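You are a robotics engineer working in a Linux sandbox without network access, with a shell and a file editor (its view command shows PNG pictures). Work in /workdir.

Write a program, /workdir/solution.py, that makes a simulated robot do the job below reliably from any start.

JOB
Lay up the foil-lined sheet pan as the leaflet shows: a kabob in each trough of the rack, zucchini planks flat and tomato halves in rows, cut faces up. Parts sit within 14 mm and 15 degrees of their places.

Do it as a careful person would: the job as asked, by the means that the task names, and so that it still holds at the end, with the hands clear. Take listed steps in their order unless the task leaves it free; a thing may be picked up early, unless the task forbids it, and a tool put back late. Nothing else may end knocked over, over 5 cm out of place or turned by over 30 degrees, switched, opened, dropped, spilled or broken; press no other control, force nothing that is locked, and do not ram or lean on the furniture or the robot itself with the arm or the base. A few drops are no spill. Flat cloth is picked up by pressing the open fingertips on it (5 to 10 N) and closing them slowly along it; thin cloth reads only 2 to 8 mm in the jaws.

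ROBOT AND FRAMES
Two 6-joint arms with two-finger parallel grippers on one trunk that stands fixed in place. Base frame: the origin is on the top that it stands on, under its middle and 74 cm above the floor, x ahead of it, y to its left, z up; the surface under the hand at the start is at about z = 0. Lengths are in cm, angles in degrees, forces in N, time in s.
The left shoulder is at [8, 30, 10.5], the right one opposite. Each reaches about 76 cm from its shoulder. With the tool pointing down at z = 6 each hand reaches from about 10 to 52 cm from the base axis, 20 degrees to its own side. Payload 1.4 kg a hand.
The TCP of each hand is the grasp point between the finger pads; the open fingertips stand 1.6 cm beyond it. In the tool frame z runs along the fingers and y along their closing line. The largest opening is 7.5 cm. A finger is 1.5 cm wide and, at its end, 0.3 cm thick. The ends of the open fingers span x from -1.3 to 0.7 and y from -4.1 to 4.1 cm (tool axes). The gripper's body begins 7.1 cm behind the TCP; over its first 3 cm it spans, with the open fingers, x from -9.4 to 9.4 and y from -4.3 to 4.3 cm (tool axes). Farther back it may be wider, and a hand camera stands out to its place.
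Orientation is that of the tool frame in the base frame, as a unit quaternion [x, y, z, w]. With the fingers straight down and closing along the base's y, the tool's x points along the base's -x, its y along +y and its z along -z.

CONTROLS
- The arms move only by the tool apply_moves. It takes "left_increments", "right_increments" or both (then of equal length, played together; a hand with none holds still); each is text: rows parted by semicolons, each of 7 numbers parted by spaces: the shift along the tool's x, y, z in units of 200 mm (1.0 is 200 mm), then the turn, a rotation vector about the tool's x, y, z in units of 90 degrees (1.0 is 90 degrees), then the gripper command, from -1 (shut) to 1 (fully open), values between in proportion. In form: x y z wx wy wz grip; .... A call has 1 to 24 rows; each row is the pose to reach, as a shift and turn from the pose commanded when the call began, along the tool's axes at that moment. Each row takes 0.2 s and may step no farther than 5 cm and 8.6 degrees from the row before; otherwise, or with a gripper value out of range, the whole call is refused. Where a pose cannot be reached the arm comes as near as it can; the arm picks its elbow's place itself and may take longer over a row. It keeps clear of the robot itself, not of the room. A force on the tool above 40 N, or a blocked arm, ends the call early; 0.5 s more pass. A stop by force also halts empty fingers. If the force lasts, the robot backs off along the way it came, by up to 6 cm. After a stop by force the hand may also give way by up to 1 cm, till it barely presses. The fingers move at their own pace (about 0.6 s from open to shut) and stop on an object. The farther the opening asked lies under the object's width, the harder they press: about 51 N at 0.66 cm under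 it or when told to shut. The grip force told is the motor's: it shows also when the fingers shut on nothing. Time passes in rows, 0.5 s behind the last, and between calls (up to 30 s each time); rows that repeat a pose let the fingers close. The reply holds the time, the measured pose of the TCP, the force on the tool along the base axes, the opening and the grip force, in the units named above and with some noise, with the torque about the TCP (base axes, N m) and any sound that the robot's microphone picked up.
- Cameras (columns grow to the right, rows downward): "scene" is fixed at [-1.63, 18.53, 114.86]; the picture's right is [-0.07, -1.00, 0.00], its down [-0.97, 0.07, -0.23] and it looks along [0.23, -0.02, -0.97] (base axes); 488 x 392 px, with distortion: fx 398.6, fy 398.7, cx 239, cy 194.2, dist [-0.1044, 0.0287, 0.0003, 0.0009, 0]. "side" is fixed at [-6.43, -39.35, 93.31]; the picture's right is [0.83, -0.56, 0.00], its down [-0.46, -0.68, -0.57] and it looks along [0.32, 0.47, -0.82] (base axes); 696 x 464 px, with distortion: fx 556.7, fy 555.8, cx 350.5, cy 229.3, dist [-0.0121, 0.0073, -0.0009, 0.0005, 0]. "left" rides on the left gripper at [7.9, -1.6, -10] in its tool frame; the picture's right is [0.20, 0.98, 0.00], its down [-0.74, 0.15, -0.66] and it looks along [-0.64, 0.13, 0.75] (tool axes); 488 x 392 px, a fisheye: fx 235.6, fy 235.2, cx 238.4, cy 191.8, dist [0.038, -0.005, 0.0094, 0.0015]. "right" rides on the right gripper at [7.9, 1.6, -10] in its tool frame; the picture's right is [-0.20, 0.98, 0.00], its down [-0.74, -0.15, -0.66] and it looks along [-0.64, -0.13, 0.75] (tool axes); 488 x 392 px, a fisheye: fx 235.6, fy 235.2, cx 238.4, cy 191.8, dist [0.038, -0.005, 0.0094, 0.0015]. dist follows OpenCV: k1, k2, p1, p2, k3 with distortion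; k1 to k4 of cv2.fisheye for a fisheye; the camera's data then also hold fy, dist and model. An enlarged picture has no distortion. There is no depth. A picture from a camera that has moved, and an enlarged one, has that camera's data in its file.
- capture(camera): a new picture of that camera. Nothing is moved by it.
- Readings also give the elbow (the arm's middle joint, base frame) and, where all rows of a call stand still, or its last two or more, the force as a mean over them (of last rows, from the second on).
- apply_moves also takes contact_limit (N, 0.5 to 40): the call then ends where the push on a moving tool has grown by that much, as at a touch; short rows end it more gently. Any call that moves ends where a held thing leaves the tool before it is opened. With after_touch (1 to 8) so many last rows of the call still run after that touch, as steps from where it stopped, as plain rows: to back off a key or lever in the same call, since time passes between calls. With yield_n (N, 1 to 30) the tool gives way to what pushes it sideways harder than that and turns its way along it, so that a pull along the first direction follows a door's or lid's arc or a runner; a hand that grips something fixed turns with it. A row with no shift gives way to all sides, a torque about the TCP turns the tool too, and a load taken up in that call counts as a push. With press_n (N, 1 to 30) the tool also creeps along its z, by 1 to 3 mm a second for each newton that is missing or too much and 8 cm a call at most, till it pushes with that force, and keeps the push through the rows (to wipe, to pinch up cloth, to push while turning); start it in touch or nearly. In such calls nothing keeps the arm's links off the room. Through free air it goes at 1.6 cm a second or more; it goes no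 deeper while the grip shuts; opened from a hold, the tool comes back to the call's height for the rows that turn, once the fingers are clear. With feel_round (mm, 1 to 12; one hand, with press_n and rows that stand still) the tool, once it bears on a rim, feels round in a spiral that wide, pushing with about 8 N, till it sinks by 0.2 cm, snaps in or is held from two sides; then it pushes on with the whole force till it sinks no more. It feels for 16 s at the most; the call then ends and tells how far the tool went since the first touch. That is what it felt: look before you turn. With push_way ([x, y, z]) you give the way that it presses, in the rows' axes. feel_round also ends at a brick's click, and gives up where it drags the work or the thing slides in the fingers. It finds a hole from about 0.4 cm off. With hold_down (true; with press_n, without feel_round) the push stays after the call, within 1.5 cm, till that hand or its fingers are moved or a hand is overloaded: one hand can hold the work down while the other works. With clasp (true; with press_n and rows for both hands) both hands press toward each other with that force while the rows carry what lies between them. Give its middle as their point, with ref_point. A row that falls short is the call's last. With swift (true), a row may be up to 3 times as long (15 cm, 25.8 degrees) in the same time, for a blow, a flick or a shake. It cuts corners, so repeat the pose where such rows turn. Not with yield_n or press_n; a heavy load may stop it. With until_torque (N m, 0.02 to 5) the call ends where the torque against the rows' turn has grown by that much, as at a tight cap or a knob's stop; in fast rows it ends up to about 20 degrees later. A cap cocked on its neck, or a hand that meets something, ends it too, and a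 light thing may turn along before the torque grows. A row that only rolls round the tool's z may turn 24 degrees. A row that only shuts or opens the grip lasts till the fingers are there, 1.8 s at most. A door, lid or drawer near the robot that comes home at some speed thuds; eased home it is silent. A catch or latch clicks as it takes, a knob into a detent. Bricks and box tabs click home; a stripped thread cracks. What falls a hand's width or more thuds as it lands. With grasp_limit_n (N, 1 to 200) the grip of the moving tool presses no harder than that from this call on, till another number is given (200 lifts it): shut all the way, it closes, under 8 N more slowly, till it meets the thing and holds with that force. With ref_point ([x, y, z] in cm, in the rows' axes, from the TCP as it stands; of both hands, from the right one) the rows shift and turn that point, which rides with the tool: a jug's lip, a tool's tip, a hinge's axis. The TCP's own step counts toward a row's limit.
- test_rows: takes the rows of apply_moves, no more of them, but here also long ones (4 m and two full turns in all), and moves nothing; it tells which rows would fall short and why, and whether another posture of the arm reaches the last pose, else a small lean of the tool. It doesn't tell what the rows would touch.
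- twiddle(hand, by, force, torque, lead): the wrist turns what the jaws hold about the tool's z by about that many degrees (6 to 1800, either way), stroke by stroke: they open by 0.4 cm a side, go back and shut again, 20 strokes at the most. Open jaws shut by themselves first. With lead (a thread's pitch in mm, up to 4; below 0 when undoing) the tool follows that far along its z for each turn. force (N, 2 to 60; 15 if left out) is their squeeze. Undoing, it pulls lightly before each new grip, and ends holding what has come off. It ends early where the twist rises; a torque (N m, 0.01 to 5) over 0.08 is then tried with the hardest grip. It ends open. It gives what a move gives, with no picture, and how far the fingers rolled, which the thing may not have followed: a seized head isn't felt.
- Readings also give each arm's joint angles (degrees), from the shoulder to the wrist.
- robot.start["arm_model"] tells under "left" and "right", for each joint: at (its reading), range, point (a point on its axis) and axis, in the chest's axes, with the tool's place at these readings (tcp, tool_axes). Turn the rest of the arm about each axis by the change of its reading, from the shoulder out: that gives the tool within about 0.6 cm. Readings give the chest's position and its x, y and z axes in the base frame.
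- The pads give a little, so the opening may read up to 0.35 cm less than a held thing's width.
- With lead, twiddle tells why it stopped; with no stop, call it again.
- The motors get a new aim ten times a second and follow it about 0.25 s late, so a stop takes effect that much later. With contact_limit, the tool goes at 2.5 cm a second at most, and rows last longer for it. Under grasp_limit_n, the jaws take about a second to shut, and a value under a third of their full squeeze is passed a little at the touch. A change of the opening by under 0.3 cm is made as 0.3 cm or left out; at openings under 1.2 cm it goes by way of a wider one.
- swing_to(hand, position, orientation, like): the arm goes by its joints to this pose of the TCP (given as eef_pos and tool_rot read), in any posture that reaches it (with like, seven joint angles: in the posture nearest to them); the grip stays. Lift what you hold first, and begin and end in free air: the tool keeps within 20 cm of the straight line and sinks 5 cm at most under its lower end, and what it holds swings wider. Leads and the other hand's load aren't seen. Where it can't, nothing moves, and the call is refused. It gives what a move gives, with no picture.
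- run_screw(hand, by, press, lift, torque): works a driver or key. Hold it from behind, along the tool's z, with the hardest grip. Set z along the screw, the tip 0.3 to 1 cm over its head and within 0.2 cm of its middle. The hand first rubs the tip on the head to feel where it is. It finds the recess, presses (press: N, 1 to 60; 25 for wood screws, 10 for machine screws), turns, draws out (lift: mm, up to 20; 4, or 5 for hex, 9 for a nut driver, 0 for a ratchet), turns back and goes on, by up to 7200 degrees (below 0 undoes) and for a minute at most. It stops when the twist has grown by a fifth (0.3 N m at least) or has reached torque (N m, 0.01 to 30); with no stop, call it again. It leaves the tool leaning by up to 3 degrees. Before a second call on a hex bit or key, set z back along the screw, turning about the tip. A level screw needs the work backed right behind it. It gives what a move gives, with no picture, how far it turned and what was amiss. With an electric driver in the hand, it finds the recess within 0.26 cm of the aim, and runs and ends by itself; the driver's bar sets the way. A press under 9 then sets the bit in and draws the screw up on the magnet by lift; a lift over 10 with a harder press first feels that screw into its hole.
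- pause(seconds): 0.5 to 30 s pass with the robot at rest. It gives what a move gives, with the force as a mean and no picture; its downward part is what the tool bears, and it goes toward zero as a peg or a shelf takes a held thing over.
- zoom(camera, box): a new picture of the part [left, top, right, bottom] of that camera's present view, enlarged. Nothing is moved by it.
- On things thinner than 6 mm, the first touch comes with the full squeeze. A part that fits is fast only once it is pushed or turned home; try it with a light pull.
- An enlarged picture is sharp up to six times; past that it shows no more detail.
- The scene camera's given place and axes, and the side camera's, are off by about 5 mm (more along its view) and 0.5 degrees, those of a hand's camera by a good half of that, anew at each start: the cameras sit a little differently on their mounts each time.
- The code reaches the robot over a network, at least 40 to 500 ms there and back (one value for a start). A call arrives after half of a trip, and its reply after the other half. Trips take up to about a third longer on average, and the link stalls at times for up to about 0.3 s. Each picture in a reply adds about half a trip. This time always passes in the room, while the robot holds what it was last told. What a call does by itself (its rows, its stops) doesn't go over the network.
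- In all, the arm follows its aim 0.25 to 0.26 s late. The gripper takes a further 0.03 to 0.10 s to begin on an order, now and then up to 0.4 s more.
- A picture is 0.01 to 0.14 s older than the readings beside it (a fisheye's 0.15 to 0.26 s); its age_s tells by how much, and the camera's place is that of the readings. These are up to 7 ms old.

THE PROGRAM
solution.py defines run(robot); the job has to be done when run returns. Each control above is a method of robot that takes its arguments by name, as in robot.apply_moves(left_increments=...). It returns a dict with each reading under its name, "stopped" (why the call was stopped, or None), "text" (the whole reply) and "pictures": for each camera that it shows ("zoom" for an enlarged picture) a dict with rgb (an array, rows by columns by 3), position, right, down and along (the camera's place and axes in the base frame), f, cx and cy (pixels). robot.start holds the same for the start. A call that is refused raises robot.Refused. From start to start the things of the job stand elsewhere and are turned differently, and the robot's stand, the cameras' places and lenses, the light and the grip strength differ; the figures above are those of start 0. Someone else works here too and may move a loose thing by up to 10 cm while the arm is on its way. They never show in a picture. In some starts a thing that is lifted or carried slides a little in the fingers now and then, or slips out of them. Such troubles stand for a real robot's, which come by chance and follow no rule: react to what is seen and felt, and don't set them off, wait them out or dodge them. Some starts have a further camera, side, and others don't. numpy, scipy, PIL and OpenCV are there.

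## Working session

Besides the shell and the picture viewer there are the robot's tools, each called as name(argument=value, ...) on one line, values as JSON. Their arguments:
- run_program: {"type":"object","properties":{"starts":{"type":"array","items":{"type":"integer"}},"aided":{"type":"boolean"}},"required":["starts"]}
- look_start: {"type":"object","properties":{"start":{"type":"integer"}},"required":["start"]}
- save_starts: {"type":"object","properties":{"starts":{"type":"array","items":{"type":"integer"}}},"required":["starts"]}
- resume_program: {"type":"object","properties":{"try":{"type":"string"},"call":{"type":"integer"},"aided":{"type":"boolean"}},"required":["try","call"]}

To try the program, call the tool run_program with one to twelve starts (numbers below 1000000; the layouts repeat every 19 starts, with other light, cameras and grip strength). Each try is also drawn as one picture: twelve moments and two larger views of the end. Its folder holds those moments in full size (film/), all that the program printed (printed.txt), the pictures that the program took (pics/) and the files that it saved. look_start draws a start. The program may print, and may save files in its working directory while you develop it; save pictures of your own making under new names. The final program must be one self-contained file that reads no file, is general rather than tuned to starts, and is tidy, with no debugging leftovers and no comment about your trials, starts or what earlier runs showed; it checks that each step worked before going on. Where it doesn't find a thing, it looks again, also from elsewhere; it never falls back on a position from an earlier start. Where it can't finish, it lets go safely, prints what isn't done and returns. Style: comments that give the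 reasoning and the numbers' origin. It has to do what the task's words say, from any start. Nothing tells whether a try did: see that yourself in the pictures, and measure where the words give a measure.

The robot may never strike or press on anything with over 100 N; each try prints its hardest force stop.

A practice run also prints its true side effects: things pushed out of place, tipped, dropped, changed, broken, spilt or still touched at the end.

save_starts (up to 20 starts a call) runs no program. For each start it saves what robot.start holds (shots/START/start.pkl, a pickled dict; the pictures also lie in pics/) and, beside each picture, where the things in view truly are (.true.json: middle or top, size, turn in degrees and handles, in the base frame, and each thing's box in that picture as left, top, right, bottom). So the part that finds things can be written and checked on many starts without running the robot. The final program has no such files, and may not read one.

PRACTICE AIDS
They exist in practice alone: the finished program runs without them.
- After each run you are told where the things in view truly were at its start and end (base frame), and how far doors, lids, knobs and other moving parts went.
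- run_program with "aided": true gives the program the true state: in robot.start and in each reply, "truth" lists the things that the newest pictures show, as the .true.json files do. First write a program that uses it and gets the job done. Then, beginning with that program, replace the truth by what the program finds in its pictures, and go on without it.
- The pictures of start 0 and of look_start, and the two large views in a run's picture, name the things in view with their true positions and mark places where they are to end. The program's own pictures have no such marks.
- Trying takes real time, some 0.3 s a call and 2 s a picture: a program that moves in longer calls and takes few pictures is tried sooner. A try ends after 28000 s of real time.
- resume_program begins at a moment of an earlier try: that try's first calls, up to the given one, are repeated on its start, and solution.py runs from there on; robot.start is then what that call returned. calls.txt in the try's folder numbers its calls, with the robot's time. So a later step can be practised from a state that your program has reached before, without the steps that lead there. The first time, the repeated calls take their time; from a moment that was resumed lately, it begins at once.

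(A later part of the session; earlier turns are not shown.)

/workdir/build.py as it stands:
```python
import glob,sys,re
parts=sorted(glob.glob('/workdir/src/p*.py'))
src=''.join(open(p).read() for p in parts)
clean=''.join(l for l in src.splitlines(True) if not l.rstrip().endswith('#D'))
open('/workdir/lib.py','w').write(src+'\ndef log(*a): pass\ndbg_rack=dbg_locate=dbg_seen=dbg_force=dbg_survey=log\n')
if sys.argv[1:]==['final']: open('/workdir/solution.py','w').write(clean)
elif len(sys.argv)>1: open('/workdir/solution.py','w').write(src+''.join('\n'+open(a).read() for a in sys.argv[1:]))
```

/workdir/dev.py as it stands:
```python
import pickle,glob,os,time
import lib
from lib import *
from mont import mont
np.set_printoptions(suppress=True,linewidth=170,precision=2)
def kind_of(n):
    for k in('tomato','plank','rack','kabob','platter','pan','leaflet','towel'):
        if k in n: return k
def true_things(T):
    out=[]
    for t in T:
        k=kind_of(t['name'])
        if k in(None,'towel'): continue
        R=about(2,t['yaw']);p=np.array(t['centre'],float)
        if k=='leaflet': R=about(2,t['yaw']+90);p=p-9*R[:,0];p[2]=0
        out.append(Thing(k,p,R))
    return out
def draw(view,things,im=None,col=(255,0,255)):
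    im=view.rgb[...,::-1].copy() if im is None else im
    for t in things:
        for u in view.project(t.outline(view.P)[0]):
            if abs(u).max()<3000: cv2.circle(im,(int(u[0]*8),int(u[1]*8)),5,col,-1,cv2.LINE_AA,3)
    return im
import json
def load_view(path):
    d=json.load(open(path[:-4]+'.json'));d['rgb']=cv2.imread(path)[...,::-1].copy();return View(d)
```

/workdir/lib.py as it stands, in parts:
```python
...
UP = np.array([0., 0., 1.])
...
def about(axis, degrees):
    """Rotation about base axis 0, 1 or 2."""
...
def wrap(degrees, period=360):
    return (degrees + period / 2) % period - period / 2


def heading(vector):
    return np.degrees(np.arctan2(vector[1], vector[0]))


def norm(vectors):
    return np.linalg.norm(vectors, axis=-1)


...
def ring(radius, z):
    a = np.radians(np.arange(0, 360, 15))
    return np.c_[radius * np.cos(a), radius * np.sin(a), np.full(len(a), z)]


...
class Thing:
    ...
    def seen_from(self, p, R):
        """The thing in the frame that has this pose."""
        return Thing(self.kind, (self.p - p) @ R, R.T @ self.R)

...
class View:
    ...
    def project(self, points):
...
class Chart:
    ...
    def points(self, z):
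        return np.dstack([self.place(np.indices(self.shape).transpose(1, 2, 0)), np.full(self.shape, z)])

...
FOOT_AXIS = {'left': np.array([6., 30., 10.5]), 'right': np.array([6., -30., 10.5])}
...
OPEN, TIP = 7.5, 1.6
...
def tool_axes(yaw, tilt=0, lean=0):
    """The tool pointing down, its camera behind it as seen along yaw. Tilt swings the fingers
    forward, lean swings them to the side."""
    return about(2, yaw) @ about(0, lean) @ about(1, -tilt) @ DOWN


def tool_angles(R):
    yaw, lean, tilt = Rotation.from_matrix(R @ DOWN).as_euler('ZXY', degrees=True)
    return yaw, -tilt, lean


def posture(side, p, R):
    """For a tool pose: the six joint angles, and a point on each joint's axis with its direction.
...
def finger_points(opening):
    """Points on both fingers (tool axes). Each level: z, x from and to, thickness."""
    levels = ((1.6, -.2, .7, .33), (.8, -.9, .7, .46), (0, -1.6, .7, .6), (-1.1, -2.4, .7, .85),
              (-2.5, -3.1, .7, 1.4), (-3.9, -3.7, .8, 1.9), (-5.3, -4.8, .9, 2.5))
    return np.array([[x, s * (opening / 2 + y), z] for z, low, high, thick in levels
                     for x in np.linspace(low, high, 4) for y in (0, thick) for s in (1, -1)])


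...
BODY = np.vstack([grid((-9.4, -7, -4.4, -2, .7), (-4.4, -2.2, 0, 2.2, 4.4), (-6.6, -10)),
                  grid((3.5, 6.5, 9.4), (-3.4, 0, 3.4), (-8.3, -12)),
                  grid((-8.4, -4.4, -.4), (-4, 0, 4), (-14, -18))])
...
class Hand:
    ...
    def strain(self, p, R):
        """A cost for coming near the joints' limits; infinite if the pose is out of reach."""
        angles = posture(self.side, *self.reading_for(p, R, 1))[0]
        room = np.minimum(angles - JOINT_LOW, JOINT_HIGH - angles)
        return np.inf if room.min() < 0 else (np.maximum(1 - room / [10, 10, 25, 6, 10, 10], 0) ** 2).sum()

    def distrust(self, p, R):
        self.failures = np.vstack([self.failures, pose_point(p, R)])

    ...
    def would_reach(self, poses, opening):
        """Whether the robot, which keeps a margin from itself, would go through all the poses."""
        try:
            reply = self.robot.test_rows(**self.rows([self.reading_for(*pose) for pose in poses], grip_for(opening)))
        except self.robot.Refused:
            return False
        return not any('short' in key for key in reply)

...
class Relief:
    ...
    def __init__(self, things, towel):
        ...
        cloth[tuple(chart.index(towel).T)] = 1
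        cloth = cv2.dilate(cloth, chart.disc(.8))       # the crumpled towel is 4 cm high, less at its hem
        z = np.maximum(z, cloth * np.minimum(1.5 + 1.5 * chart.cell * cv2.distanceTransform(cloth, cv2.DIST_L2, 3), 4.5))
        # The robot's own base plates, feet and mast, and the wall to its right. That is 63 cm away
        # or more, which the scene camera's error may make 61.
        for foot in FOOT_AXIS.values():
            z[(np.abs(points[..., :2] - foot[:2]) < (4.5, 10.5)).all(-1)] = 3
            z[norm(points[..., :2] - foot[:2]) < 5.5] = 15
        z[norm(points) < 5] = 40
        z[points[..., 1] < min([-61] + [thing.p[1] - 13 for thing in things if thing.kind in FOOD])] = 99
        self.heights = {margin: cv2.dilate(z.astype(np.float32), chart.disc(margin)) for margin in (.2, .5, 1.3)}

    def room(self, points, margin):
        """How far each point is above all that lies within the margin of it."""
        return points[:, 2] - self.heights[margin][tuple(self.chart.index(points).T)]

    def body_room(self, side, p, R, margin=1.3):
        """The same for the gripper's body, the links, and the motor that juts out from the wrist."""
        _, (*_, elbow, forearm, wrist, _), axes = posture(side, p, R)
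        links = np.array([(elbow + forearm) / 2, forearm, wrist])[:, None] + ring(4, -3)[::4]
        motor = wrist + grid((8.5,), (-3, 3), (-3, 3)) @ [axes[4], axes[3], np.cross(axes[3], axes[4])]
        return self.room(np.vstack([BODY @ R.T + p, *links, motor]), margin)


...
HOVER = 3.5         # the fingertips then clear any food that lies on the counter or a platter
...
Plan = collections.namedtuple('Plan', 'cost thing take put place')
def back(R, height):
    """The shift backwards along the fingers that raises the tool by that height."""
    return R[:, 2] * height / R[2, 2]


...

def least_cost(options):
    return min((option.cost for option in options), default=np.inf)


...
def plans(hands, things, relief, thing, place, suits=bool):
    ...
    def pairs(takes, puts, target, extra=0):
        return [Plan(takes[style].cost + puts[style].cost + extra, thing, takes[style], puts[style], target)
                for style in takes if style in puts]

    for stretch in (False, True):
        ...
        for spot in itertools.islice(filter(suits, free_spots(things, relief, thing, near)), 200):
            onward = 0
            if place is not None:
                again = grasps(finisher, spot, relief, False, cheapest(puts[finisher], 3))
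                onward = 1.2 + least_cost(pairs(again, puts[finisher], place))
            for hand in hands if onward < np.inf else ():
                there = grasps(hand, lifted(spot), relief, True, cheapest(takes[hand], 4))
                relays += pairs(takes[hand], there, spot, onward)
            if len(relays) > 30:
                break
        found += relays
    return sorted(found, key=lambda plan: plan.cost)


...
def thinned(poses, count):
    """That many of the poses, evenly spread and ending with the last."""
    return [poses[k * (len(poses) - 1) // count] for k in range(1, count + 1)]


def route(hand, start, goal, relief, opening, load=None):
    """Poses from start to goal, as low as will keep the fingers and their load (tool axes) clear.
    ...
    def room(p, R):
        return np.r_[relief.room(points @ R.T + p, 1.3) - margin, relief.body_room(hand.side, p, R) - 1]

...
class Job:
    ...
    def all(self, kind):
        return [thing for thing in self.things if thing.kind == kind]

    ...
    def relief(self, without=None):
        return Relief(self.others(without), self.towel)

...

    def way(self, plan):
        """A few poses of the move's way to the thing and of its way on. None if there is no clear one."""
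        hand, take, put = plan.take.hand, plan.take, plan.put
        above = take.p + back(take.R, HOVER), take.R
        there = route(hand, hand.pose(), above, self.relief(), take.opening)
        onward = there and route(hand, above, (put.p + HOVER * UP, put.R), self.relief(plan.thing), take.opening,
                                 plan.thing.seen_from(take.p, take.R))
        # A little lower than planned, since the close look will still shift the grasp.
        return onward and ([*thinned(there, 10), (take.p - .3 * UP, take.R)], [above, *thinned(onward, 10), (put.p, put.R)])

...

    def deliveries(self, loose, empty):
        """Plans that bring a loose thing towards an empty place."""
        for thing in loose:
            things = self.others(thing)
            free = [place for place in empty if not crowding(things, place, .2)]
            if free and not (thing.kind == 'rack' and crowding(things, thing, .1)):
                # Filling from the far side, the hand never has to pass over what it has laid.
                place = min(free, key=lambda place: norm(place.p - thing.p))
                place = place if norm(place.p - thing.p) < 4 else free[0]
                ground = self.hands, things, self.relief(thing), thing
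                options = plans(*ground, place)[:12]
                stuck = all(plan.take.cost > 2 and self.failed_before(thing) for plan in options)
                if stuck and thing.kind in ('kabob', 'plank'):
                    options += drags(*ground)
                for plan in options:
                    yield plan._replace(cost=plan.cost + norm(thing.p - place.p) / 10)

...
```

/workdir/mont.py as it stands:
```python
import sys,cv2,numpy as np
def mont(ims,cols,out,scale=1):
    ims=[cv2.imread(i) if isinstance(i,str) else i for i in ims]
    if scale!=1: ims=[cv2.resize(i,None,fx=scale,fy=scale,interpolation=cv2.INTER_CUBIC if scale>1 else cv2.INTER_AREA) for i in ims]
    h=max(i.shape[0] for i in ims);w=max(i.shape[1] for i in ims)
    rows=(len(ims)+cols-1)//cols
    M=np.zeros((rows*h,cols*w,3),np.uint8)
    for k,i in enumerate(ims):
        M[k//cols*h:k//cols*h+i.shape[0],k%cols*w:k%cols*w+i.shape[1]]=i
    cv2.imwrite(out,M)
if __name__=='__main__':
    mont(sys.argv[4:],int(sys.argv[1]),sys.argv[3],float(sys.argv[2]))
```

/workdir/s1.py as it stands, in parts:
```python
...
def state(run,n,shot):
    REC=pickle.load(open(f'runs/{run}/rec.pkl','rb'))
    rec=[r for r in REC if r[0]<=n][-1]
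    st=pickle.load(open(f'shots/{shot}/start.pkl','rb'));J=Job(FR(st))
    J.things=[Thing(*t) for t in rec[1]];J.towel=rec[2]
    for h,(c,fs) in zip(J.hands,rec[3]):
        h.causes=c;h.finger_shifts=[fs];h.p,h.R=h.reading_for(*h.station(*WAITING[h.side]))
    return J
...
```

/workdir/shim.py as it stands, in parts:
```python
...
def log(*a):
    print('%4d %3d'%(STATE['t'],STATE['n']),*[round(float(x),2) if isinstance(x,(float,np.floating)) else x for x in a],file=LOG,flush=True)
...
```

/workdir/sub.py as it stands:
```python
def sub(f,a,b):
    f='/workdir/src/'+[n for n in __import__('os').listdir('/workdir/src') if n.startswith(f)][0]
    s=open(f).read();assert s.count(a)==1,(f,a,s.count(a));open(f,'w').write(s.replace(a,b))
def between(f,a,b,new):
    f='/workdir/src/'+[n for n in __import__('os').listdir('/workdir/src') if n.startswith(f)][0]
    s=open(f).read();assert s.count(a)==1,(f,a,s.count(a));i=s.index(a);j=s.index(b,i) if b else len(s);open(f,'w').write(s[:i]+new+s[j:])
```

```bash
cd /workdir; cat > s3.py <<'E'
from s1 import *
J=state('058_start55',590,55)
t=min(J.all('tomato'),key=lambda t:t.p[0]);rel=J.relief(t);rel0=J.relief();h=J.hands[1];foot=FOOT_AXIS['right']
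def pose(az,r,z,yaw,tilt,lean): return np.r_[foot[:2]+r*about(2,az)[:2,0],z],tool_axes(az+yaw,tilt,lean)
for yaw,tilt in((180,0),(168,0),(96,0),(168,10)):
    R=tool_axes(yaw,tilt,0);centre=t.p+[0,0,.8]-.1*R[:,0];p=centre-(TIP-1.2)*R[:,2];p=p+back(R,HOVER)
    az=heading(p-foot);r=norm((p-foot)[:2]);print('yaw',yaw,tilt,'az',az,'r',r,'z',p[2],posture('right',p,R)[0])
    for d in(0,-15,-30,-45,-60,-75,-90,-120,-180):
        line=[]
        for rr in (r,23):
          for rise in(0,3.5):
            q=pose(az+d,rr,p[2]+rise,wrap(yaw-az),tilt,0);b=rel0.body_room('right',*q)
            line.append('%5.1f#%2d f%4.1f s%4.1f'%(b.min(),b.argmin(),rel0.room(finger_points(6.6)@q[1].T+q[0],1.3).min(),h.strain(*q)))
        print('%5d'%d,' | '.join(line))
print(len(BODY));print(np.c_[np.arange(len(BODY)),BODY][50:])
E
python3 s3.py; python3 - <<'E'
import pickle
o=pickle.load(open('/workdir/runs/059_start55/scan.pkl','rb'))
for k in sorted(o):
    if k[0]==0: print(k,[l for l in o[k][0].split('\n') if 'right' in l][:1][0][-190:] if 'right' in o[k][0] else o[k][0][:100])
E
```

```text
yaw 180 0 az 120.24537991944841 r 15.67642882095012 z 5.85 [132.22 -18.3  135.07  63.23   0.    47.78]
    0  10.2#32 f 2.0 s 0.0 |  13.7#32 f 5.5 s 0.0 |  10.2#48 f-28.9 s 0.0 |  13.7#48 f-25.4 s 0.0
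  -15 -20.5#105 f 1.2 s 0.0 | -17.0#105 f 4.8 s 0.0 | -27.6#10 f-35.8 s 0.0 | -24.1#10 f-32.2 s 0.0
  -30 -27.6# 0 f 3.9 s 0.0 | -24.1# 0 f 7.4 s 0.0 | -27.6# 0 f-33.0 s 0.0 | -24.1# 0 f-29.6 s 0.0
  -45 -20.5#107 f 2.6 s 0.0 | -17.0#107 f 6.1 s 0.0 | -27.6# 4 f 1.8 s 0.0 | -24.1# 4 f 5.3 s 0.0
  -60   9.4#48 f 1.2 s 0.0 |  12.9#48 f 4.8 s 0.0 |  10.0# 0 f 1.8 s 0.0 |  13.5# 0 f 5.3 s 0.0
  -75  10.0# 2 f 1.8 s 0.0 |  13.5# 2 f 5.3 s 0.0 |   9.7#40 f 1.5 s 0.0 |  13.2#40 f 5.0 s 0.0
  -90   9.7# 0 f 2.6 s 0.0 |  13.2# 0 f 6.1 s 0.0 |   9.7#12 f 1.8 s 0.0 |  13.2#12 f 5.3 s 0.0
 -120  10.0# 6 f 3.8 s 0.0 |  13.5# 6 f 7.3 s 0.0 |  10.0# 4 f 3.8 s 0.0 |  13.5# 4 f 7.3 s 0.0
 -180  11.2#54 f 3.0 s 0.0 |  14.6#54 f 6.5 s 0.0 |   7.9#20 f 0.8 s 0.0 |  11.4#20 f 4.3 s 0.0
yaw 168 0 az 120.20025251771432 r 15.69329396838217 z 5.85 [130.1  -16.73 134.01  62.72   0.    37.9 ]
    0  10.2#32 f 2.0 s 0.0 |  13.7#32 f 5.5 s 0.0 |  11.9#54 f-28.9 s 0.0 |  15.4#54 f-25.4 s 0.0
  -15 -20.5#105 f 1.2 s 0.0 | -17.0#105 f 4.8 s 0.0 | -27.6#10 f-35.8 s 0.0 | -24.1#10 f-32.2 s 0.0
  -30 -27.6# 0 f 4.2 s 0.0 | -24.1# 0 f 7.8 s 0.0 | -27.6# 0 f-31.6 s 0.0 | -24.1# 0 f-28.1 s 0.0
  -45 -20.5#107 f 1.8 s 0.0 | -17.0#107 f 5.3 s 0.0 | -27.6# 6 f 1.8 s 0.0 | -24.1# 6 f 5.3 s 0.0
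  -60   9.4#48 f 1.2 s 0.0 |  12.9#48 f 4.8 s 0.0 |   9.5# 0 f 1.8 s 0.0 |  13.0# 0 f 5.3 s 0.0
  -75  10.0# 4 f 1.8 s 0.0 |  13.5# 4 f 5.3 s 0.0 |   9.7#30 f 1.5 s 0.0 |  13.2#30 f 5.0 s 0.0
  -90   9.7# 0 f 2.6 s 0.0 |  13.2# 0 f 6.1 s 0.0 |   9.7#10 f 1.8 s 0.0 |  13.2#10 f 5.3 s 0.0
 -120  10.0# 6 f 3.8 s 0.0 |  13.5# 6 f 7.3 s 0.0 |  10.0# 6 f 3.8 s 0.0 |  13.5# 6 f 7.3 s 0.0
 -180  11.2#54 f 3.0 s 0.0 |  14.6#54 f 6.5 s 0.0 |   7.9#10 f 1.6 s 0.0 |  11.4#10 f 5.1 s 0.0
yaw 96 0 az 119.78077475049405 r 15.717754655459002 z 5.85 [114.66 -14.57 132.48  62.09   0.   -18.66]
    0 -20.5#105 f 2.0 s 0.0 | -17.0#105 f 5.5 s 0.0 | -27.6# 0 f-30.2 s 0.0 | -24.1# 0 f-26.8 s 0.0
  -15 -27.6# 6 f 2.0 s 0.0 | -24.1# 6 f 5.5 s 0.0 | -27.6# 0 f-34.1 s 0.0 | -24.1# 0 f-30.6 s 0.0
  -30 -20.5#107 f 4.2 s 0.0 | -17.0#107 f 7.8 s 0.0 | -27.6#18 f-35.8 s 0.0 | -24.1#18 f-32.2 s 0.0
  -45  -0.8#62 f 1.8 s 0.0 |   2.6#62 f 5.3 s 0.0 |   9.5# 4 f 1.8 s 0.0 |  13.0# 4 f 5.3 s 0.0
  -60  -0.8#62 f 1.8 s 0.0 |   2.6#62 f 5.3 s 0.0 |   9.5# 8 f 1.8 s 0.0 |  13.0# 8 f 5.3 s 0.0
  -75  -0.8#62 f 1.8 s 0.0 |   2.6#62 f 5.3 s 0.0 |   9.7# 0 f 1.5 s 0.0 |  13.2# 0 f 5.0 s 0.0
  -90  -0.8#62 f 1.8 s 0.0 |   2.6#62 f 5.3 s 0.0 |   9.7# 4 f 1.5 s 0.0 |  13.2# 4 f 5.0 s 0.0
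 -120  -0.8#62 f 3.8 s 0.0 |   2.6#62 f 7.3 s 0.0 |  12.0# 0 f 3.8 s 0.0 |  15.5# 0 f 7.3 s 0.0
 -180  -0.8#62 f 3.0 s 0.0 |   2.6#62 f 6.5 s 0.0 | -86.5# 0 f 3.3 s 0.0 | -83.0# 0 f 6.8 s 0.0
yaw 168 10 az 118.28335792604194 r 15.239593518042115 z 5.861287918971576 [122.15 -26.12 138.67  60.45   7.16  45.41]
    0   9.4#64 f 1.9 s 0.0 |  12.9#64 f 5.4 s 0.0 | -27.8#40 f-31.8 s 0.0 | -24.3#40 f-28.3 s 0.0
  -15 -18.9#105 f 1.2 s 0.0 | -15.4#105 f 4.7 s 0.0 | -27.8#40 f-35.8 s 0.0 | -24.3#40 f-32.3 s 0.0
  -30 -18.9#107 f 2.7 s 0.0 | -15.4#107 f 6.2 s 0.0 | -26.4#10 f-28.1 s 0.0 | -22.9#10 f-24.6 s 0.0
  -45   9.2#46 f 1.8 s 0.0 |  12.7#46 f 5.3 s 0.0 | -26.0# 8 f 1.8 s 0.0 | -22.5# 8 f 5.3 s 0.0
  -60   9.2#48 f 1.2 s 0.0 |  12.7#48 f 4.7 s 0.0 |   9.8#46 f 1.8 s 0.0 |  13.3#46 f 5.3 s 0.0
  -75   9.8#40 f 1.8 s 0.0 |  13.3#40 f 5.3 s 0.0 |   9.5#40 f 1.5 s 0.0 |  13.0#40 f 5.0 s 0.0
  -90  10.7#20 f 2.8 s 0.0 |  14.2#20 f 6.3 s 0.0 |   9.8#40 f 1.8 s 0.0 |  13.3#40 f 5.3 s 0.0
 -120   9.4#66 f 3.8 s 0.0 |  12.9#66 f 7.3 s 0.0 |  11.6# 8 f 3.8 s 0.0 |  15.1# 8 f 7.3 s 0.0
 -180   9.4#64 f 3.0 s 0.0 |  12.9#64 f 6.5 s 0.0 |   8.6#20 f 2.1 s 0.0 |  12.1#20 f 5.6 s 0.0
86
[[ 50.    3.5  -3.4  -8.3]
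 [ 51.    3.5  -3.4 -12. ]
 [ 52.    3.5   0.   -8.3]
 [ 53.    3.5   0.  -12. ]
 [ 54.    3.5   3.4  -8.3]
 [ 55.    3.5   3.4 -12. ]
 [ 56.    6.5  -3.4  -8.3]
 [ 57.    6.5  -3.4 -12. ]
 [ 58.    6.5   0.   -8.3]
 [ 59.    6.5   0.  -12. ]
 [ 60.    6.5   3.4  -8.3]
 [ 61.    6.5   3.4 -12. ]
 [ 62.    9.4  -3.4  -8.3]
 [ 63.    9.4  -3.4 -12. ]
 [ 64.    9.4   0.   -8.3]
 [ 65.    9.4   0.  -12. ]
 [ 66.    9.4   3.4  -8.3]
 [ 67.    9.4   3.4 -12. ]
 [ 68.   -8.4  -4.  -14. ]
 [ 69.   -8.4  -4.  -18. ]
 [ 70.   -8.4   0.  -14. ]
 [ 71.   -8.4   0.  -18. ]
 [ 72.   -8.4   4.  -14. ]
 [ 73.   -8.4   4.  -18. ]
 [ 74.   -4.4  -4.  -14. ]
 [ 75.   -4.4  -4.  -18. ]
 [ 76.   -4.4   0.  -14. ]
 [ 77.   -4.4   0.  -18. ]
 [ 78.   -4.4   4.  -14. ]
 [ 79.   -4.4   4.  -18. ]
 [ 80.   -0.4  -4.  -14. ]
 [ 81.   -0.4  -4.  -18. ]
 [ 82.   -0.4   0.  -14. ]
 [ 83.   -0.4   0.  -18. ]
 [ 84.   -0.4   4.  -14. ]
 [ 85.   -0.4   4.  -18. ]]
(0, -180) every row is in reach
(0, -168) every row is in reach
(0, -156) right hand would fall short: row 16, 17 (row 16: the arm would meet the robot's body; short by 1.7 cm and 6.0 degrees; no clear posture reaches the last pose from here)
(0, -144) right hand would fall short: row 16, 17 (row 16: the arm would meet the robot's body; short by 1.5 cm and 5.0 degrees; no clear posture reaches the last pose from here)
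(0, -132) right hand would fall short: row 16, 17 (row 16: the arm would meet the robot's body; short by 1.6 cm and 6.0 degrees; no clear posture reaches the last pose from here)
(0, -120) right hand would fall short: row 16, 17 (row 16: the arm would meet the robot's body; short by 1.4 cm and 5.0 degrees; no clear posture reaches the last pose from here)
(0, 0) right hand would fall short: row 17 (row 17: the arm would meet the robot's body; short by 2.0 cm and 0.0 degrees; no clear posture reaches the last pose from here)
(0, 12) uld meet the robot's body; short by 2.8 cm and 0.0 degrees; no clear posture reaches the last pose from here; it does with the tool turned by [-17.0, -25.0, 1.0] degrees about the base axes)
(0, 24) uld meet the robot's body; short by 3.0 cm and 0.0 degrees; no clear posture reaches the last pose from here; it does with the tool turned by [-11.0, -28.0, 1.0] degrees about the base axes)
(0, 36) right hand would fall short: row 17 (row 17: the arm would meet the robot's body; short by 3.3 cm and 0.0 degrees; no clear posture reaches the last pose from here)
(0, 48) would meet the robot's body; short by 2.9 cm and 0.0 degrees; no clear posture reaches the last pose from here; it does with the tool turned by [1.0, -15.0, 1.0] degrees about the base axes)
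(0, 60) right hand would fall short: row 17 (row 17: the arm would meet the robot's body; short by 3.2 cm and 0.0 degrees; no clear posture reaches the last pose from here)
(0, 72) ould meet the robot's body; short by 1.3 cm and 0.0 degrees; no clear posture reaches the last pose from here; it does with the tool turned by [-5.0, -14.0, 1.0] degrees about the base axes)
(0, 84) every row is in reach
(0, 96) every row is in reach
(0, 108) every row is in reach
(0, 120) ould meet the robot's body; short by 2.9 cm and 0.0 degrees; no clear posture reaches the last pose from here; it does with the tool turned by [-4.0, -14.0, 0.0] degrees about the base axes)
(0, 132) uld meet the robot's body; short by 2.9 cm and 0.0 degrees; no clear posture reaches the last pose from here; it does with the tool turned by [-11.0, -10.0, 0.0] degrees about the base axes)
(0, 144) ould meet the robot's body; short by 2.1 cm and 0.0 degrees; no clear posture reaches the last pose from here; it does with the tool turned by [-9.0, -12.0, 0.0] degrees about the base axes)
(0, 156) every row is in reach
(0, 168) every row is in reach
```

```bash
cd /workdir; cat > s4.py <<'E'
from dev import *
ims=[]
for n in (0,1,2,3,4,5,6,7,8,9,10,11,12,13,14,15,16,17,18,55):
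    p=f'shots/{n}/pics/000_side.png'
    if not os.path.exists(p): continue
    v=load_view(p);im=v.rgb[...,::-1].copy()
    c=v.project(np.array([[0,0,15.]]))[0]
    if not(60<c[0]<im.shape[1]-60 and 60<c[1]<im.shape[0]-40): continue
    for z in(0,10,20,30,40):
        for u in v.project(ring(5,z)): cv2.circle(im,(int(u[0]*8),int(u[1]*8)),5,(0,255,0),-1,cv2.LINE_AA,3)
    im=cv2.copyMakeBorder(im,200,200,200,200,0);c=c.astype(int)+200
    ims.append(cv2.resize(im[c[1]-120:c[1]+100,c[0]-110:c[0]+110],None,fx=2,fy=2))
print(len(ims));cv2.imwrite('/tmp/m.png',np.hstack(ims[:3]))
E
python3 s4.py
```

```text
20
```

View /tmp/m.png

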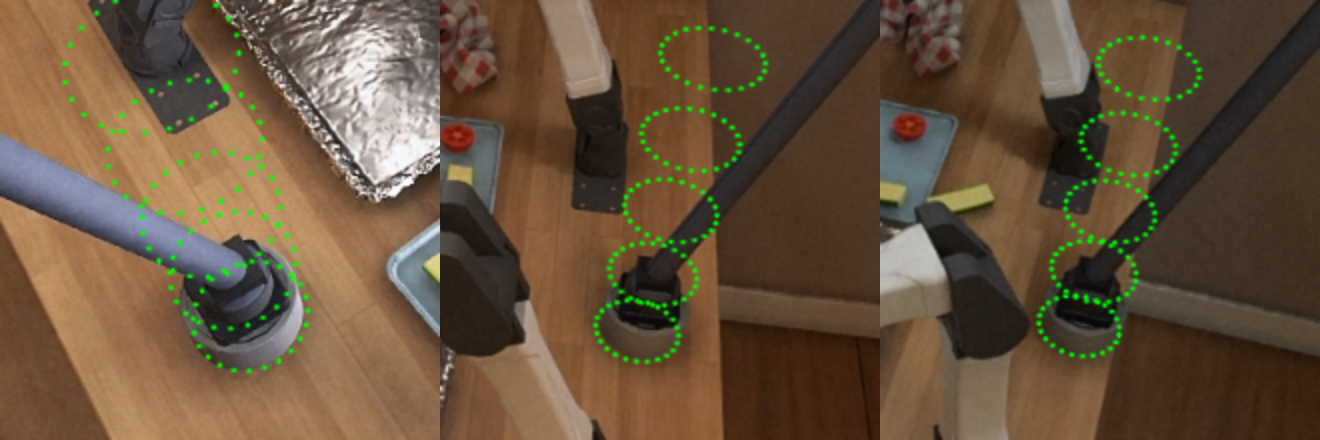

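```bash
cd /workdir; cp -r src src_058; cat > /tmp/e.py <<'E'
import sys;sys.path.insert(0,'/workdir')
from sub import *
sub('p5','''        z[norm(points) < 5] = 40
''','''        z[norm(points) < 5] = 12
        z[(np.abs(points[..., :2] + (7, 0)) < (9, 2.5)).all(-1)] = 40      # its pole leans backwards
''')
sub('p5','''        return [Plan(takes[style].cost + puts[style].cost + extra, thing, takes[style], puts[style], target)
                for style in takes if style in puts]
''','''        both = [Plan(takes[style].cost + puts[style].cost + extra, thing, takes[style], puts[style], target)
                for style in takes if style in puts]
        # Of those that differ only in depth, the cheapest is enough.
        return list({plan.take.style._replace(depth=0): plan for plan in cheapest_first(both)[::-1]}.values())
''')
sub('p5','''def least_cost(options):''','''def cheapest_first(options):
    return sorted(options, key=lambda option: option.cost)


def least_cost(options):''')
sub('p5','len(relays) > 30','len(relays) > 15')
sub('p5','return sorted(found, key=lambda plan: plan.cost)','return cheapest_first(found)')
between('p6','    def way(self, plan):','    def deliveries(','''    def ways(self, plan):
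        """A few poses of the move's way to the thing, and of its way on; None where there is no clear one."""
        hand, take, put = plan.take.hand, plan.take, plan.put
        above = take.p + back(take.R, HOVER), take.R
        there = route(hand, hand.pose(), above, self.relief(), take.opening)
        onward = there and route(hand, above, (put.p + HOVER * UP, put.R), self.relief(plan.thing), take.opening,
                                 plan.thing.seen_from(take.p, take.R))
        # A little lower than planned, since the close look will still shift the grasp.
        return (there and [*thinned(there, 10), (take.p - .3 * UP, take.R)],
                onward and [above, *thinned(onward, 10), (put.p, put.R)])

    def choose(self, make_plans, *arguments):
        """The best plan that has a clear way and that the robot would follow, or else nearly.

        A grasp that fails these tests is dearer from then on, so planning anew brings up other ones.
        """
        nearly = None
        for _ in range(30):
            options = cheapest_first(make_plans(*arguments))[:6]
            if not options:
                break
            for plan in options:
                hand, opening = plan.take.hand, plan.take.opening + .8
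                there, onward = self.ways(plan)
                if onward and hand.would_reach(there + onward, opening):
                    return plan
                faulty = plan.put if there and hand.would_reach(there, opening) else plan.take
                log('  doubtful', plan.thing.p, np.array(plan.take.style), np.array(tool_angles(faulty.R)), faulty is plan.put, plan.cost, bool(there), bool(onward))  #D
                hand.distrust(faulty.p, faulty.R)
                if onward:
                    nearly = nearly or plan
                    break
        return nearly

''')
E
python3 /tmp/e.py; python3 build.py shim.py; time python3 s1.py | tail -8
```

```text
right    0 rOOOOO.........OOOOOrrbbbrrbrr
right  -10 rrr...........OOfOObbbbbbbbrrr
right   10 OOOOO...........OOOOOObbbbbbbO
right   18 OOOO.............OOOOObbbbbbbO
right  -20 r............bOOffbbbbbbbbbbrr
right   25 OOO...............OOOObbbbbbbO
right  -30 ............bbbbffObbbb.....br
right   31 OO....................bbbbbbbO
real	0m20.443s
user	0m20.555s
sys	0m0.086s
```

```bash
cd /workdir; python3 s3.py | head -31 | cut -c1-110; cat > s5.py <<'E'
from dev import *
# triangulate the pole: intersect planes from several cameras
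from scipy.optimize import least_squares
for n in (0,1,2,55):
    v=load_view(f'shots/{n}/pics/000_side.png');im=v.rgb[...,::-1].copy()
    for lean,col in((15,(0,255,0)),(25,(0,0,255)),(35,(255,0,0))):
        P=np.array([[-(z-7)*np.tan(np.radians(lean)),0,z] for z in range(7,50,2)])
        for u in v.project(P): cv2.circle(im,(int(u[0]*8),int(u[1]*8)),9,col,-1,cv2.LINE_AA,3)
    cv2.imwrite(f'/tmp/p{n}.png',im)
cv2.imwrite('/tmp/m.png',np.vstack([np.hstack([cv2.resize(cv2.imread(f'/tmp/p{n}.png'),(696,464)) for n in r]) for r in((0,1),(2,55))]))
E
python3 s5.py
```

```text
yaw 180 0 az 120.24537991944841 r 15.67642882095012 z 5.85 [132.22 -18.3  135.07  63.23   0.    47.78]
    0  10.2#32 f 2.0 s 0.0 |  13.7#32 f 5.5 s 0.0 | -20.5#105 f-0.9 s 0.0 | -17.0#105 f 2.6 s 0.0
  -15   7.5#105 f 1.2 s 0.0 |  11.0#105 f 4.8 s 0.0 | -27.6# 0 f-34.1 s 0.0 | -24.1# 0 f-30.6 s 0.0
  -30   0.4# 0 f 3.9 s 0.0 |   3.9# 0 f 7.4 s 0.0 | -27.6# 0 f-5.1 s 0.0 | -24.1# 0 f-1.6 s 0.0
  -45   7.5#107 f 2.6 s 0.0 |  11.0#107 f 6.1 s 0.0 |   0.4# 4 f 1.8 s 0.0 |   3.9# 4 f 5.3 s 0.0
  -60   9.4#48 f 1.2 s 0.0 |  12.9#48 f 4.8 s 0.0 |  10.0# 0 f 1.8 s 0.0 |  13.5# 0 f 5.3 s 0.0
  -75  10.0# 2 f 1.8 s 0.0 |  13.5# 2 f 5.3 s 0.0 |   9.7#40 f 1.5 s 0.0 |  13.2#40 f 5.0 s 0.0
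  -90   9.7# 0 f 2.6 s 0.0 |  13.2# 0 f 6.1 s 0.0 |   9.7#12 f 1.8 s 0.0 |  13.2#12 f 5.3 s 0.0
 -120  10.0# 6 f 3.8 s 0.0 |  13.5# 6 f 7.3 s 0.0 |  10.0# 4 f 3.8 s 0.0 |  13.5# 4 f 7.3 s 0.0
 -180  11.2#54 f 3.0 s 0.0 |  14.6#54 f 6.5 s 0.0 |   7.9#20 f 0.8 s 0.0 |  11.4#20 f 4.3 s 0.0
yaw 168 0 az 120.20025251771432 r 15.69329396838217 z 5.85 [130.1  -16.73 134.01  62.72   0.    37.9 ]
    0  10.2#32 f 2.0 s 0.0 |  13.7#32 f 5.5 s 0.0 | -27.6# 0 f-28.9 s 0.0 | -24.1# 0 f-25.4 s 0.0
  -15 -20.5#105 f 1.2 s 0.0 | -17.0#105 f 4.8 s 0.0 | -27.6# 0 f-34.1 s 0.0 | -24.1# 0 f-30.6 s 0.0
  -30 -20.5#107 f 4.2 s 0.0 | -17.0#107 f 7.8 s 0.0 | -27.6# 0 f-3.7 s 0.0 | -24.1# 0 f-0.2 s 0.0
  -45   7.5#107 f 1.8 s 0.0 |  11.0#107 f 5.3 s 0.0 | -27.6# 8 f 1.8 s 0.0 | -24.1# 8 f 5.3 s 0.0
  -60   9.4#48 f 1.2 s 0.0 |  12.9#48 f 4.8 s 0.0 |   9.5# 0 f 1.8 s 0.0 |  13.0# 0 f 5.3 s 0.0
  -75  10.0# 4 f 1.8 s 0.0 |  13.5# 4 f 5.3 s 0.0 |   9.7#30 f 1.5 s 0.0 |  13.2#30 f 5.0 s 0.0
  -90   9.7# 0 f 2.6 s 0.0 |  13.2# 0 f 6.1 s 0.0 |   9.7#10 f 1.8 s 0.0 |  13.2#10 f 5.3 s 0.0
 -120  10.0# 6 f 3.8 s 0.0 |  13.5# 6 f 7.3 s 0.0 |  10.0# 6 f 3.8 s 0.0 |  13.5# 6 f 7.3 s 0.0
 -180  11.2#54 f 3.0 s 0.0 |  14.6#54 f 6.5 s 0.0 |   7.9#10 f 1.6 s 0.0 |  11.4#10 f 5.1 s 0.0
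yaw 96 0 az 119.78077475049405 r 15.717754655459002 z 5.85 [114.66 -14.57 132.48  62.09   0.   -18.66]
    0 -20.5#105 f 2.0 s 0.0 | -17.0#105 f 5.5 s 0.0 | -27.6# 0 f-2.2 s 0.0 | -24.1# 0 f 1.2 s 0.0
  -15 -20.5#107 f 2.0 s 0.0 | -17.0#107 f 5.5 s 0.0 | -27.6# 4 f-30.2 s 0.0 | -24.1# 4 f-26.8 s 0.0
  -30  -0.8#62 f 4.2 s 0.0 |   2.6#62 f 7.8 s 0.0 | -27.6#38 f-31.6 s 0.0 | -24.1#38 f-28.1 s 0.0
  -45  -0.8#62 f 1.8 s 0.0 |   2.6#62 f 5.3 s 0.0 |   9.5# 4 f 1.8 s 0.0 |  13.0# 4 f 5.3 s 0.0
  -60  -0.8#62 f 1.8 s 0.0 |   2.6#62 f 5.3 s 0.0 |   9.5# 8 f 1.8 s 0.0 |  13.0# 8 f 5.3 s 0.0
  -75  -0.8#62 f 1.8 s 0.0 |   2.6#62 f 5.3 s 0.0 |   9.7# 0 f 1.5 s 0.0 |  13.2# 0 f 5.0 s 0.0
  -90  -0.8#62 f 1.8 s 0.0 |   2.6#62 f 5.3 s 0.0 |   9.7# 4 f 1.5 s 0.0 |  13.2# 4 f 5.0 s 0.0
 -120  -0.8#62 f 3.8 s 0.0 |   2.6#62 f 7.3 s 0.0 |  12.0# 0 f 3.8 s 0.0 |  15.5# 0 f 7.3 s 0.0
 -180  -0.8#62 f 3.0 s 0.0 |   2.6#62 f 6.5 s 0.0 | -86.5# 0 f 3.3 s 0.0 | -83.0# 0 f 6.8 s 0.0
yaw 168 10 az 118.28335792604194 r 15.239593518042115 z 5.861287918971576 [122.15 -26.12 138.67  60.45   7.16 
```

View /tmp/m.png

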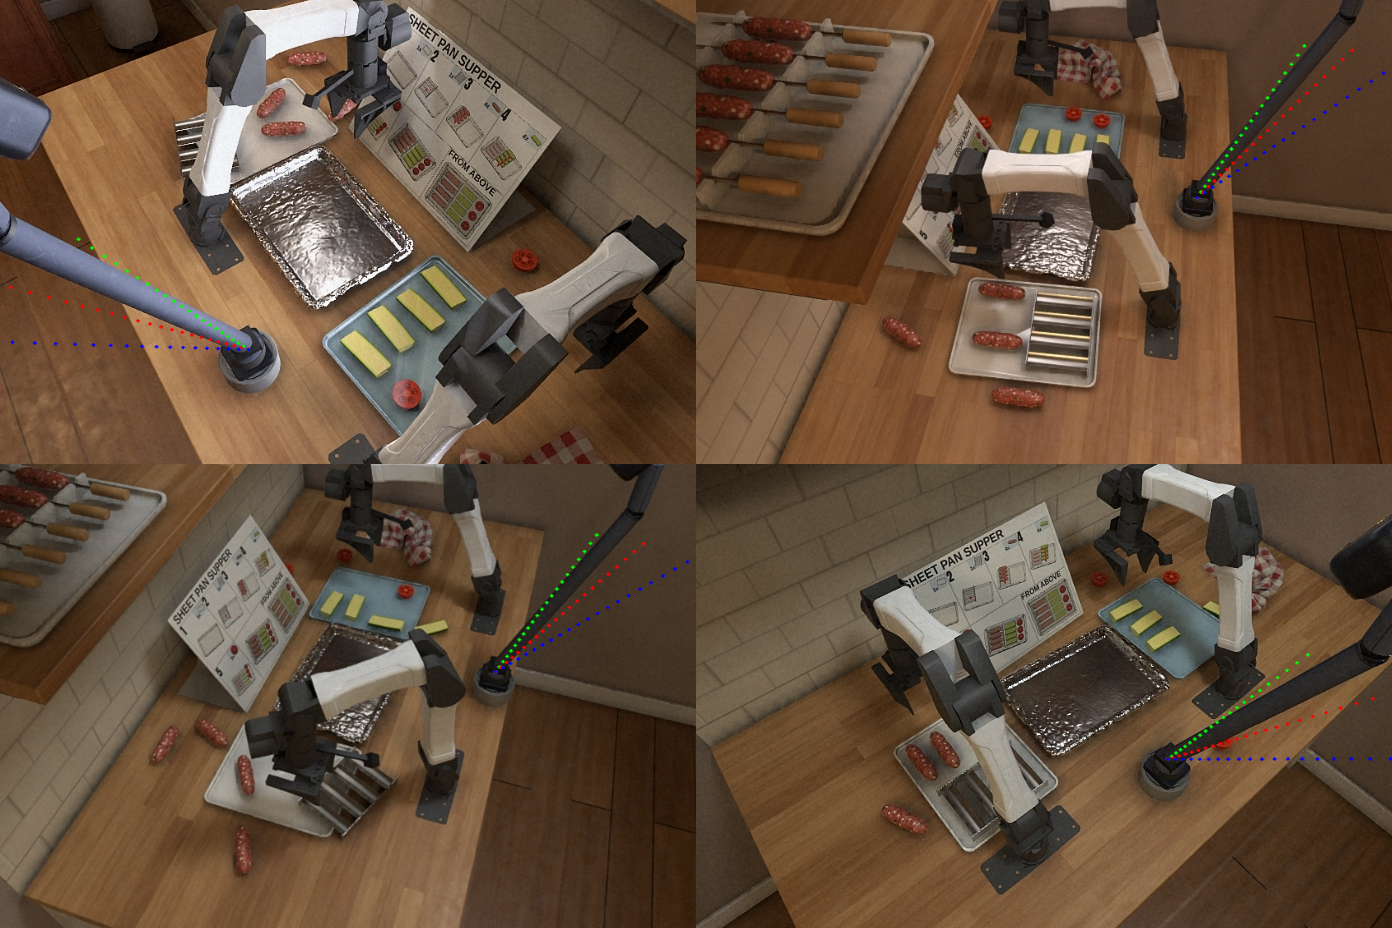

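```bash
cd /workdir; cat > /tmp/e.py <<'E'
import sys;sys.path.insert(0,'/workdir')
from sub import *
sub('p5','''        z[(np.abs(points[..., :2] + (7, 0)) < (9, 2.5)).all(-1)] = 40      # its pole leans backwards
''','')
sub('p5','''        return self.room(np.vstack([BODY @ R.T + p, *links, motor]), margin)
''','''        points = np.vstack([BODY @ R.T + p, *links, motor])
        # The mast's pole, 4 cm thick, leans backwards by 19 degrees from a height of 7 cm.
        from_pole = norm(points[:, :2] + np.outer(points[:, 2] - 7, (.35, 0))) - 2
        return np.minimum(self.room(points, margin), from_pole - margin)
''')
E
python3 /tmp/e.py; python3 build.py shim.py; time python3 s1.py | tail -8
```

```text
right    0 OOOOOO.........OOOOOOOObbrrbOO
right  -10 rOO...........OOfOOObbbbbrrrrr
right   10 OOOOO...........OOOOOObbbbbbbO
right   18 OOOO.............OOOOObbbbbbbO
right  -20 r............bOOffbbbbbbbbrrrr
right   25 OOO...............OOOObbbbbbbO
right  -30 ............bbbbffObbbb.....rr
right   31 OO....................bbbbbbbO
real	0m50.078s
user	0m49.832s
sys	0m0.094s
```

resume_program(try="058_start55", call=592, aided=true)

```text
start 55: the program ran to its end; ended at 1395 s after 98 calls; force stops 0; side effects: none; picture: runs/060_start55/film.png
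truly, at the start (base frame, cm): foil-lined sheet pan middle [27.8, -2.9, 1.2], turned -4.0 degrees; kabob rack middle [20.1, 28.8, 1.7], turned 0.0 degrees; shaped beef kabob middle [34.4, 36.9, 1.9], turned 2.0 degrees; zucchini plank middle [22.8, -47.6, 0.9], turned -169.0 degrees; shaped beef kabob middle [33.8, 31.5, 1.9], turned -2.0 degrees; zucchini plank middle [26.1, -28.4, 1.3], turned -93.0 degrees; shaped beef kabob middle [25.8, 46.0, 1.5], turned -155.0 degrees; zucchini plank middle [32.7, -29.2, 1.3], turned -88.0 degrees; shaped beef kabob middle [33.9, 20.7, 1.9], turned -2.0 degrees; zucchini plank middle [39.3, -28.4, 1.3], turned -95.0 degrees; tomato half middle [-2.1, -16.3, 1.2], turned -170.0 degrees; tomato half middle [52.8, -31.3, 1.2], turned -137.0 degrees; tomato half middle [40.4, -47.2, 1.2], turned -157.0 degrees; vegetable platter middle [29.4, -33.5, 0.6], turned -90.0 degrees; meat platter middle [26.9, 28.8, 0.6], turned -90.0 degrees; leaflet middle [54.7, 1.7, 13.3], turned -86.0 degrees
truly, at the end (base frame, cm): foil-lined sheet pan middle [27.8, -2.9, 1.2], turned -4.0 degrees; kabob rack middle [28.7, 5.9, 1.7], turned -95.0 degrees; shaped beef kabob middle [26.3, 6.1, 2.8], turned -95.0 degrees; zucchini plank middle [20.2, -6.2, 1.3], turned -94.0 degrees; shaped beef kabob middle [31.1, 5.7, 2.8], turned -95.0 degrees; zucchini plank middle [30.0, -6.9, 1.3], turned -94.0 degrees; shaped beef kabob middle [21.5, 6.5, 2.9], turned 85.0 degrees; zucchini plank middle [35.0, -7.6, 1.3], turned -95.0 degrees; shaped beef kabob middle [35.9, 5.3, 2.9], turned -95.0 degrees; zucchini plank middle [25.2, -6.6, 1.3], turned -94.0 degrees; tomato half middle [20.1, -14.6, 1.6], turned 94.0 degrees; tomato half middle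 [33.5, -15.4, 1.6], turned -114.0 degrees; tomato half middle [26.9, -15.0, 1.6], turned -97.0 degrees
The pan is laid up as the leaflet shows.
```

```bash
cd /workdir; cut -c1-230 runs/060_start55/log.txt | grep -v "locate"
```

```text
1190   8 rack [28.27  5.49  1.72] 85.05 match 2.47 truth [([28.7, 5.9, 1.7], -95.0)]
1190   8 survey kab(21.2 6.1 84) kab(25.9 5.8 85) kab(30.6 5.4 85) kab(35.3 5.0 85) lea(44.5 1.4 4) pan(27.5 -3.1 -4) pla(20.0 -6.5 86) pla(24.9 -6.8 86) pla(34.6 -7.7 86) pla(29.6 -7.1 86) pla(26.4 27.8 90) pla(29.2 -33.2 90) rac
1262  37 rack [28.24  5.4   1.7 ] 85.52 match 2.62 truth [([28.7, 5.9, 1.7], -95.0)]
1262  37 survey kab(21.2 6.1 84) kab(25.9 5.8 84) kab(30.6 5.4 85) kab(35.3 5.0 85) lea(44.5 1.4 4) pan(27.5 -3.1 -4) pla(20.0 -6.5 86) pla(24.9 -6.8 86) pla(34.6 -7.7 86) pla(29.6 -7.1 86) pla(26.4 27.8 90) pla(29.2 -33.2 90) rac
1262  37 SEARCH tomato
1285  47 survey kab(21.2 6.1 84) kab(25.9 5.8 84) kab(30.6 5.4 85) kab(35.3 5.0 85) lea(44.5 1.4 4) pan(27.5 -3.1 -4) pla(20.0 -6.5 86) pla(24.9 -6.8 86) pla(34.6 -7.7 86) pla(29.6 -7.1 86) pla(26.4 27.8 90) pla(29.2 -33.2 90) rac
1306  52   TEXT right hand would fall short: row 10, 11, 12 (row 10: the arm would meet the robot's body; short by 4.3 cm and 12.0 degrees; another posture of the arm reaches the last pose)
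1306  53   TEXT right hand would fall short: row 10, 11 (row 10: the arm would meet the robot's body; short by 4.3 cm and 12.0 degrees; no clear posture reaches the last pose from here)
1306  53   doubtful [ -1.8  -16.46   1.15] [0.  0.  0.  0.  1.2] [48. -0.  0.] False 2.21 True True
1306  54   TEXT right hand would fall short: row 10, 11, 12, 13 (row 10: the arm would meet the robot's body; short by 4.4 cm and 46.0 degrees; another posture of the arm reaches the last pose)
1306  55   TEXT right hand would fall short: row 10, 11 (row 10: the arm would meet the robot's body; short by 4.4 cm and 46.0 degrees; another posture of the arm reaches the last pose)
1306  55   doubtful [ -1.8  -16.46   1.15] [0.  0.  0.  0.  1.2] [180.  -0.   0.] False 2.21 True True
1306  56   TEXT right hand would fall short: row 10, 11, 12 (row 10: the arm would meet the robot's body; short by 6.4 cm and 305.0 degrees; another posture of the arm reaches the last pose)
1306  57   TEXT right hand would fall short: row 10, 11 (row 10: the arm would meet the robot's body; short by 6.4 cm and 305.0 degrees; no clear posture reaches the last pose from here)
1306  57   doubtful [ -1.8  -16.46   1.15] [0.  0.  0.  0.  1.2] [-132.   -0.    0.] False 2.24 True True
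1306  58   TEXT right hand would fall short: row 10, 11, 12, 13, 14, 15, 16, 17, 18, 19, 20, 21, 22, 23 (row 10: the arm would meet the robot's body; short by 4.3 cm and 9.0 degrees; another posture of the arm reache
1306  59   TEXT right hand would fall short: row 10, 11 (row 10: the arm would meet the robot's body; short by 4.3 cm and 9.0 degrees; no clear posture reaches the last pose from here; it does with the tool turned by
1306  59   doubtful [ -1.8  -16.46   1.15] [0.  0.  0.  0.  1.2] [-0. -0.  0.] False 2.25 True True
1306  60 MOVE tomato [ -1.8  -16.46   1.15] -0.01 -> [ 20.18 -14.43   1.55] left [10.   0.   0.   0.   1.2] lean 0.0 skew 0 6.6 0.11 0.11
1339  65   wide [-0.53 -0.79  0.59 -0.98  0.24  0.03] 22.06 against 13.71
1339  65   seen tomato [ -1.83 -16.48   1.16] m [-0.04 -0.02  0.01 -0.17 -0.15  0.12] support 0.9
1343  67   at [-0.08 -0.11  0.02] F [-0.7, -0.2, 0.7]
1346  69   at [-0.03 -0.1  -0.  ] F [-0.2, 0.9, -0.3]
1350  72 shut 4.56 2.6
1352  74   seen tomato [ 0.42 -0.53  1.46] m [-0.07 -0.    0.07 -0.58  0.95  0.03] support 0.82
1362  77   pan check [array([-0.1,  0. ,  0. ])]
1362  78   seen tomato [ 0.46 -0.55  1.55] m [ 0.03 -0.01  0.1   0.81  0.93 -0.07] support 0.81
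1368  81   at [ 0.01 -0.01 -0.05] F [-0.6, 0.0, -0.8]
1372  84   at [ 0.09 -0.09  0.1 ] F [-0.2, 1.9, -0.6]
1373  85 opened 5.26
1391  97 rack [28.23  5.37  1.7 ] 85.72 match 2.55 truth [([28.7, 5.9, 1.7], -95.0)]
1391  97 survey kab(21.2 6.1 84) kab(30.6 5.4 85) kab(25.9 5.8 85) kab(35.3 5.1 85) lea(44.5 1.4 4) pan(27.5 -3.2 -4) pla(20.0 -6.5 86) pla(34.6 -7.7 85) pla(24.9 -6.8 86) pla(29.6 -7.1 86) pla(26.3 27.8 90) pla(29.2 -33.2 90) rac
```

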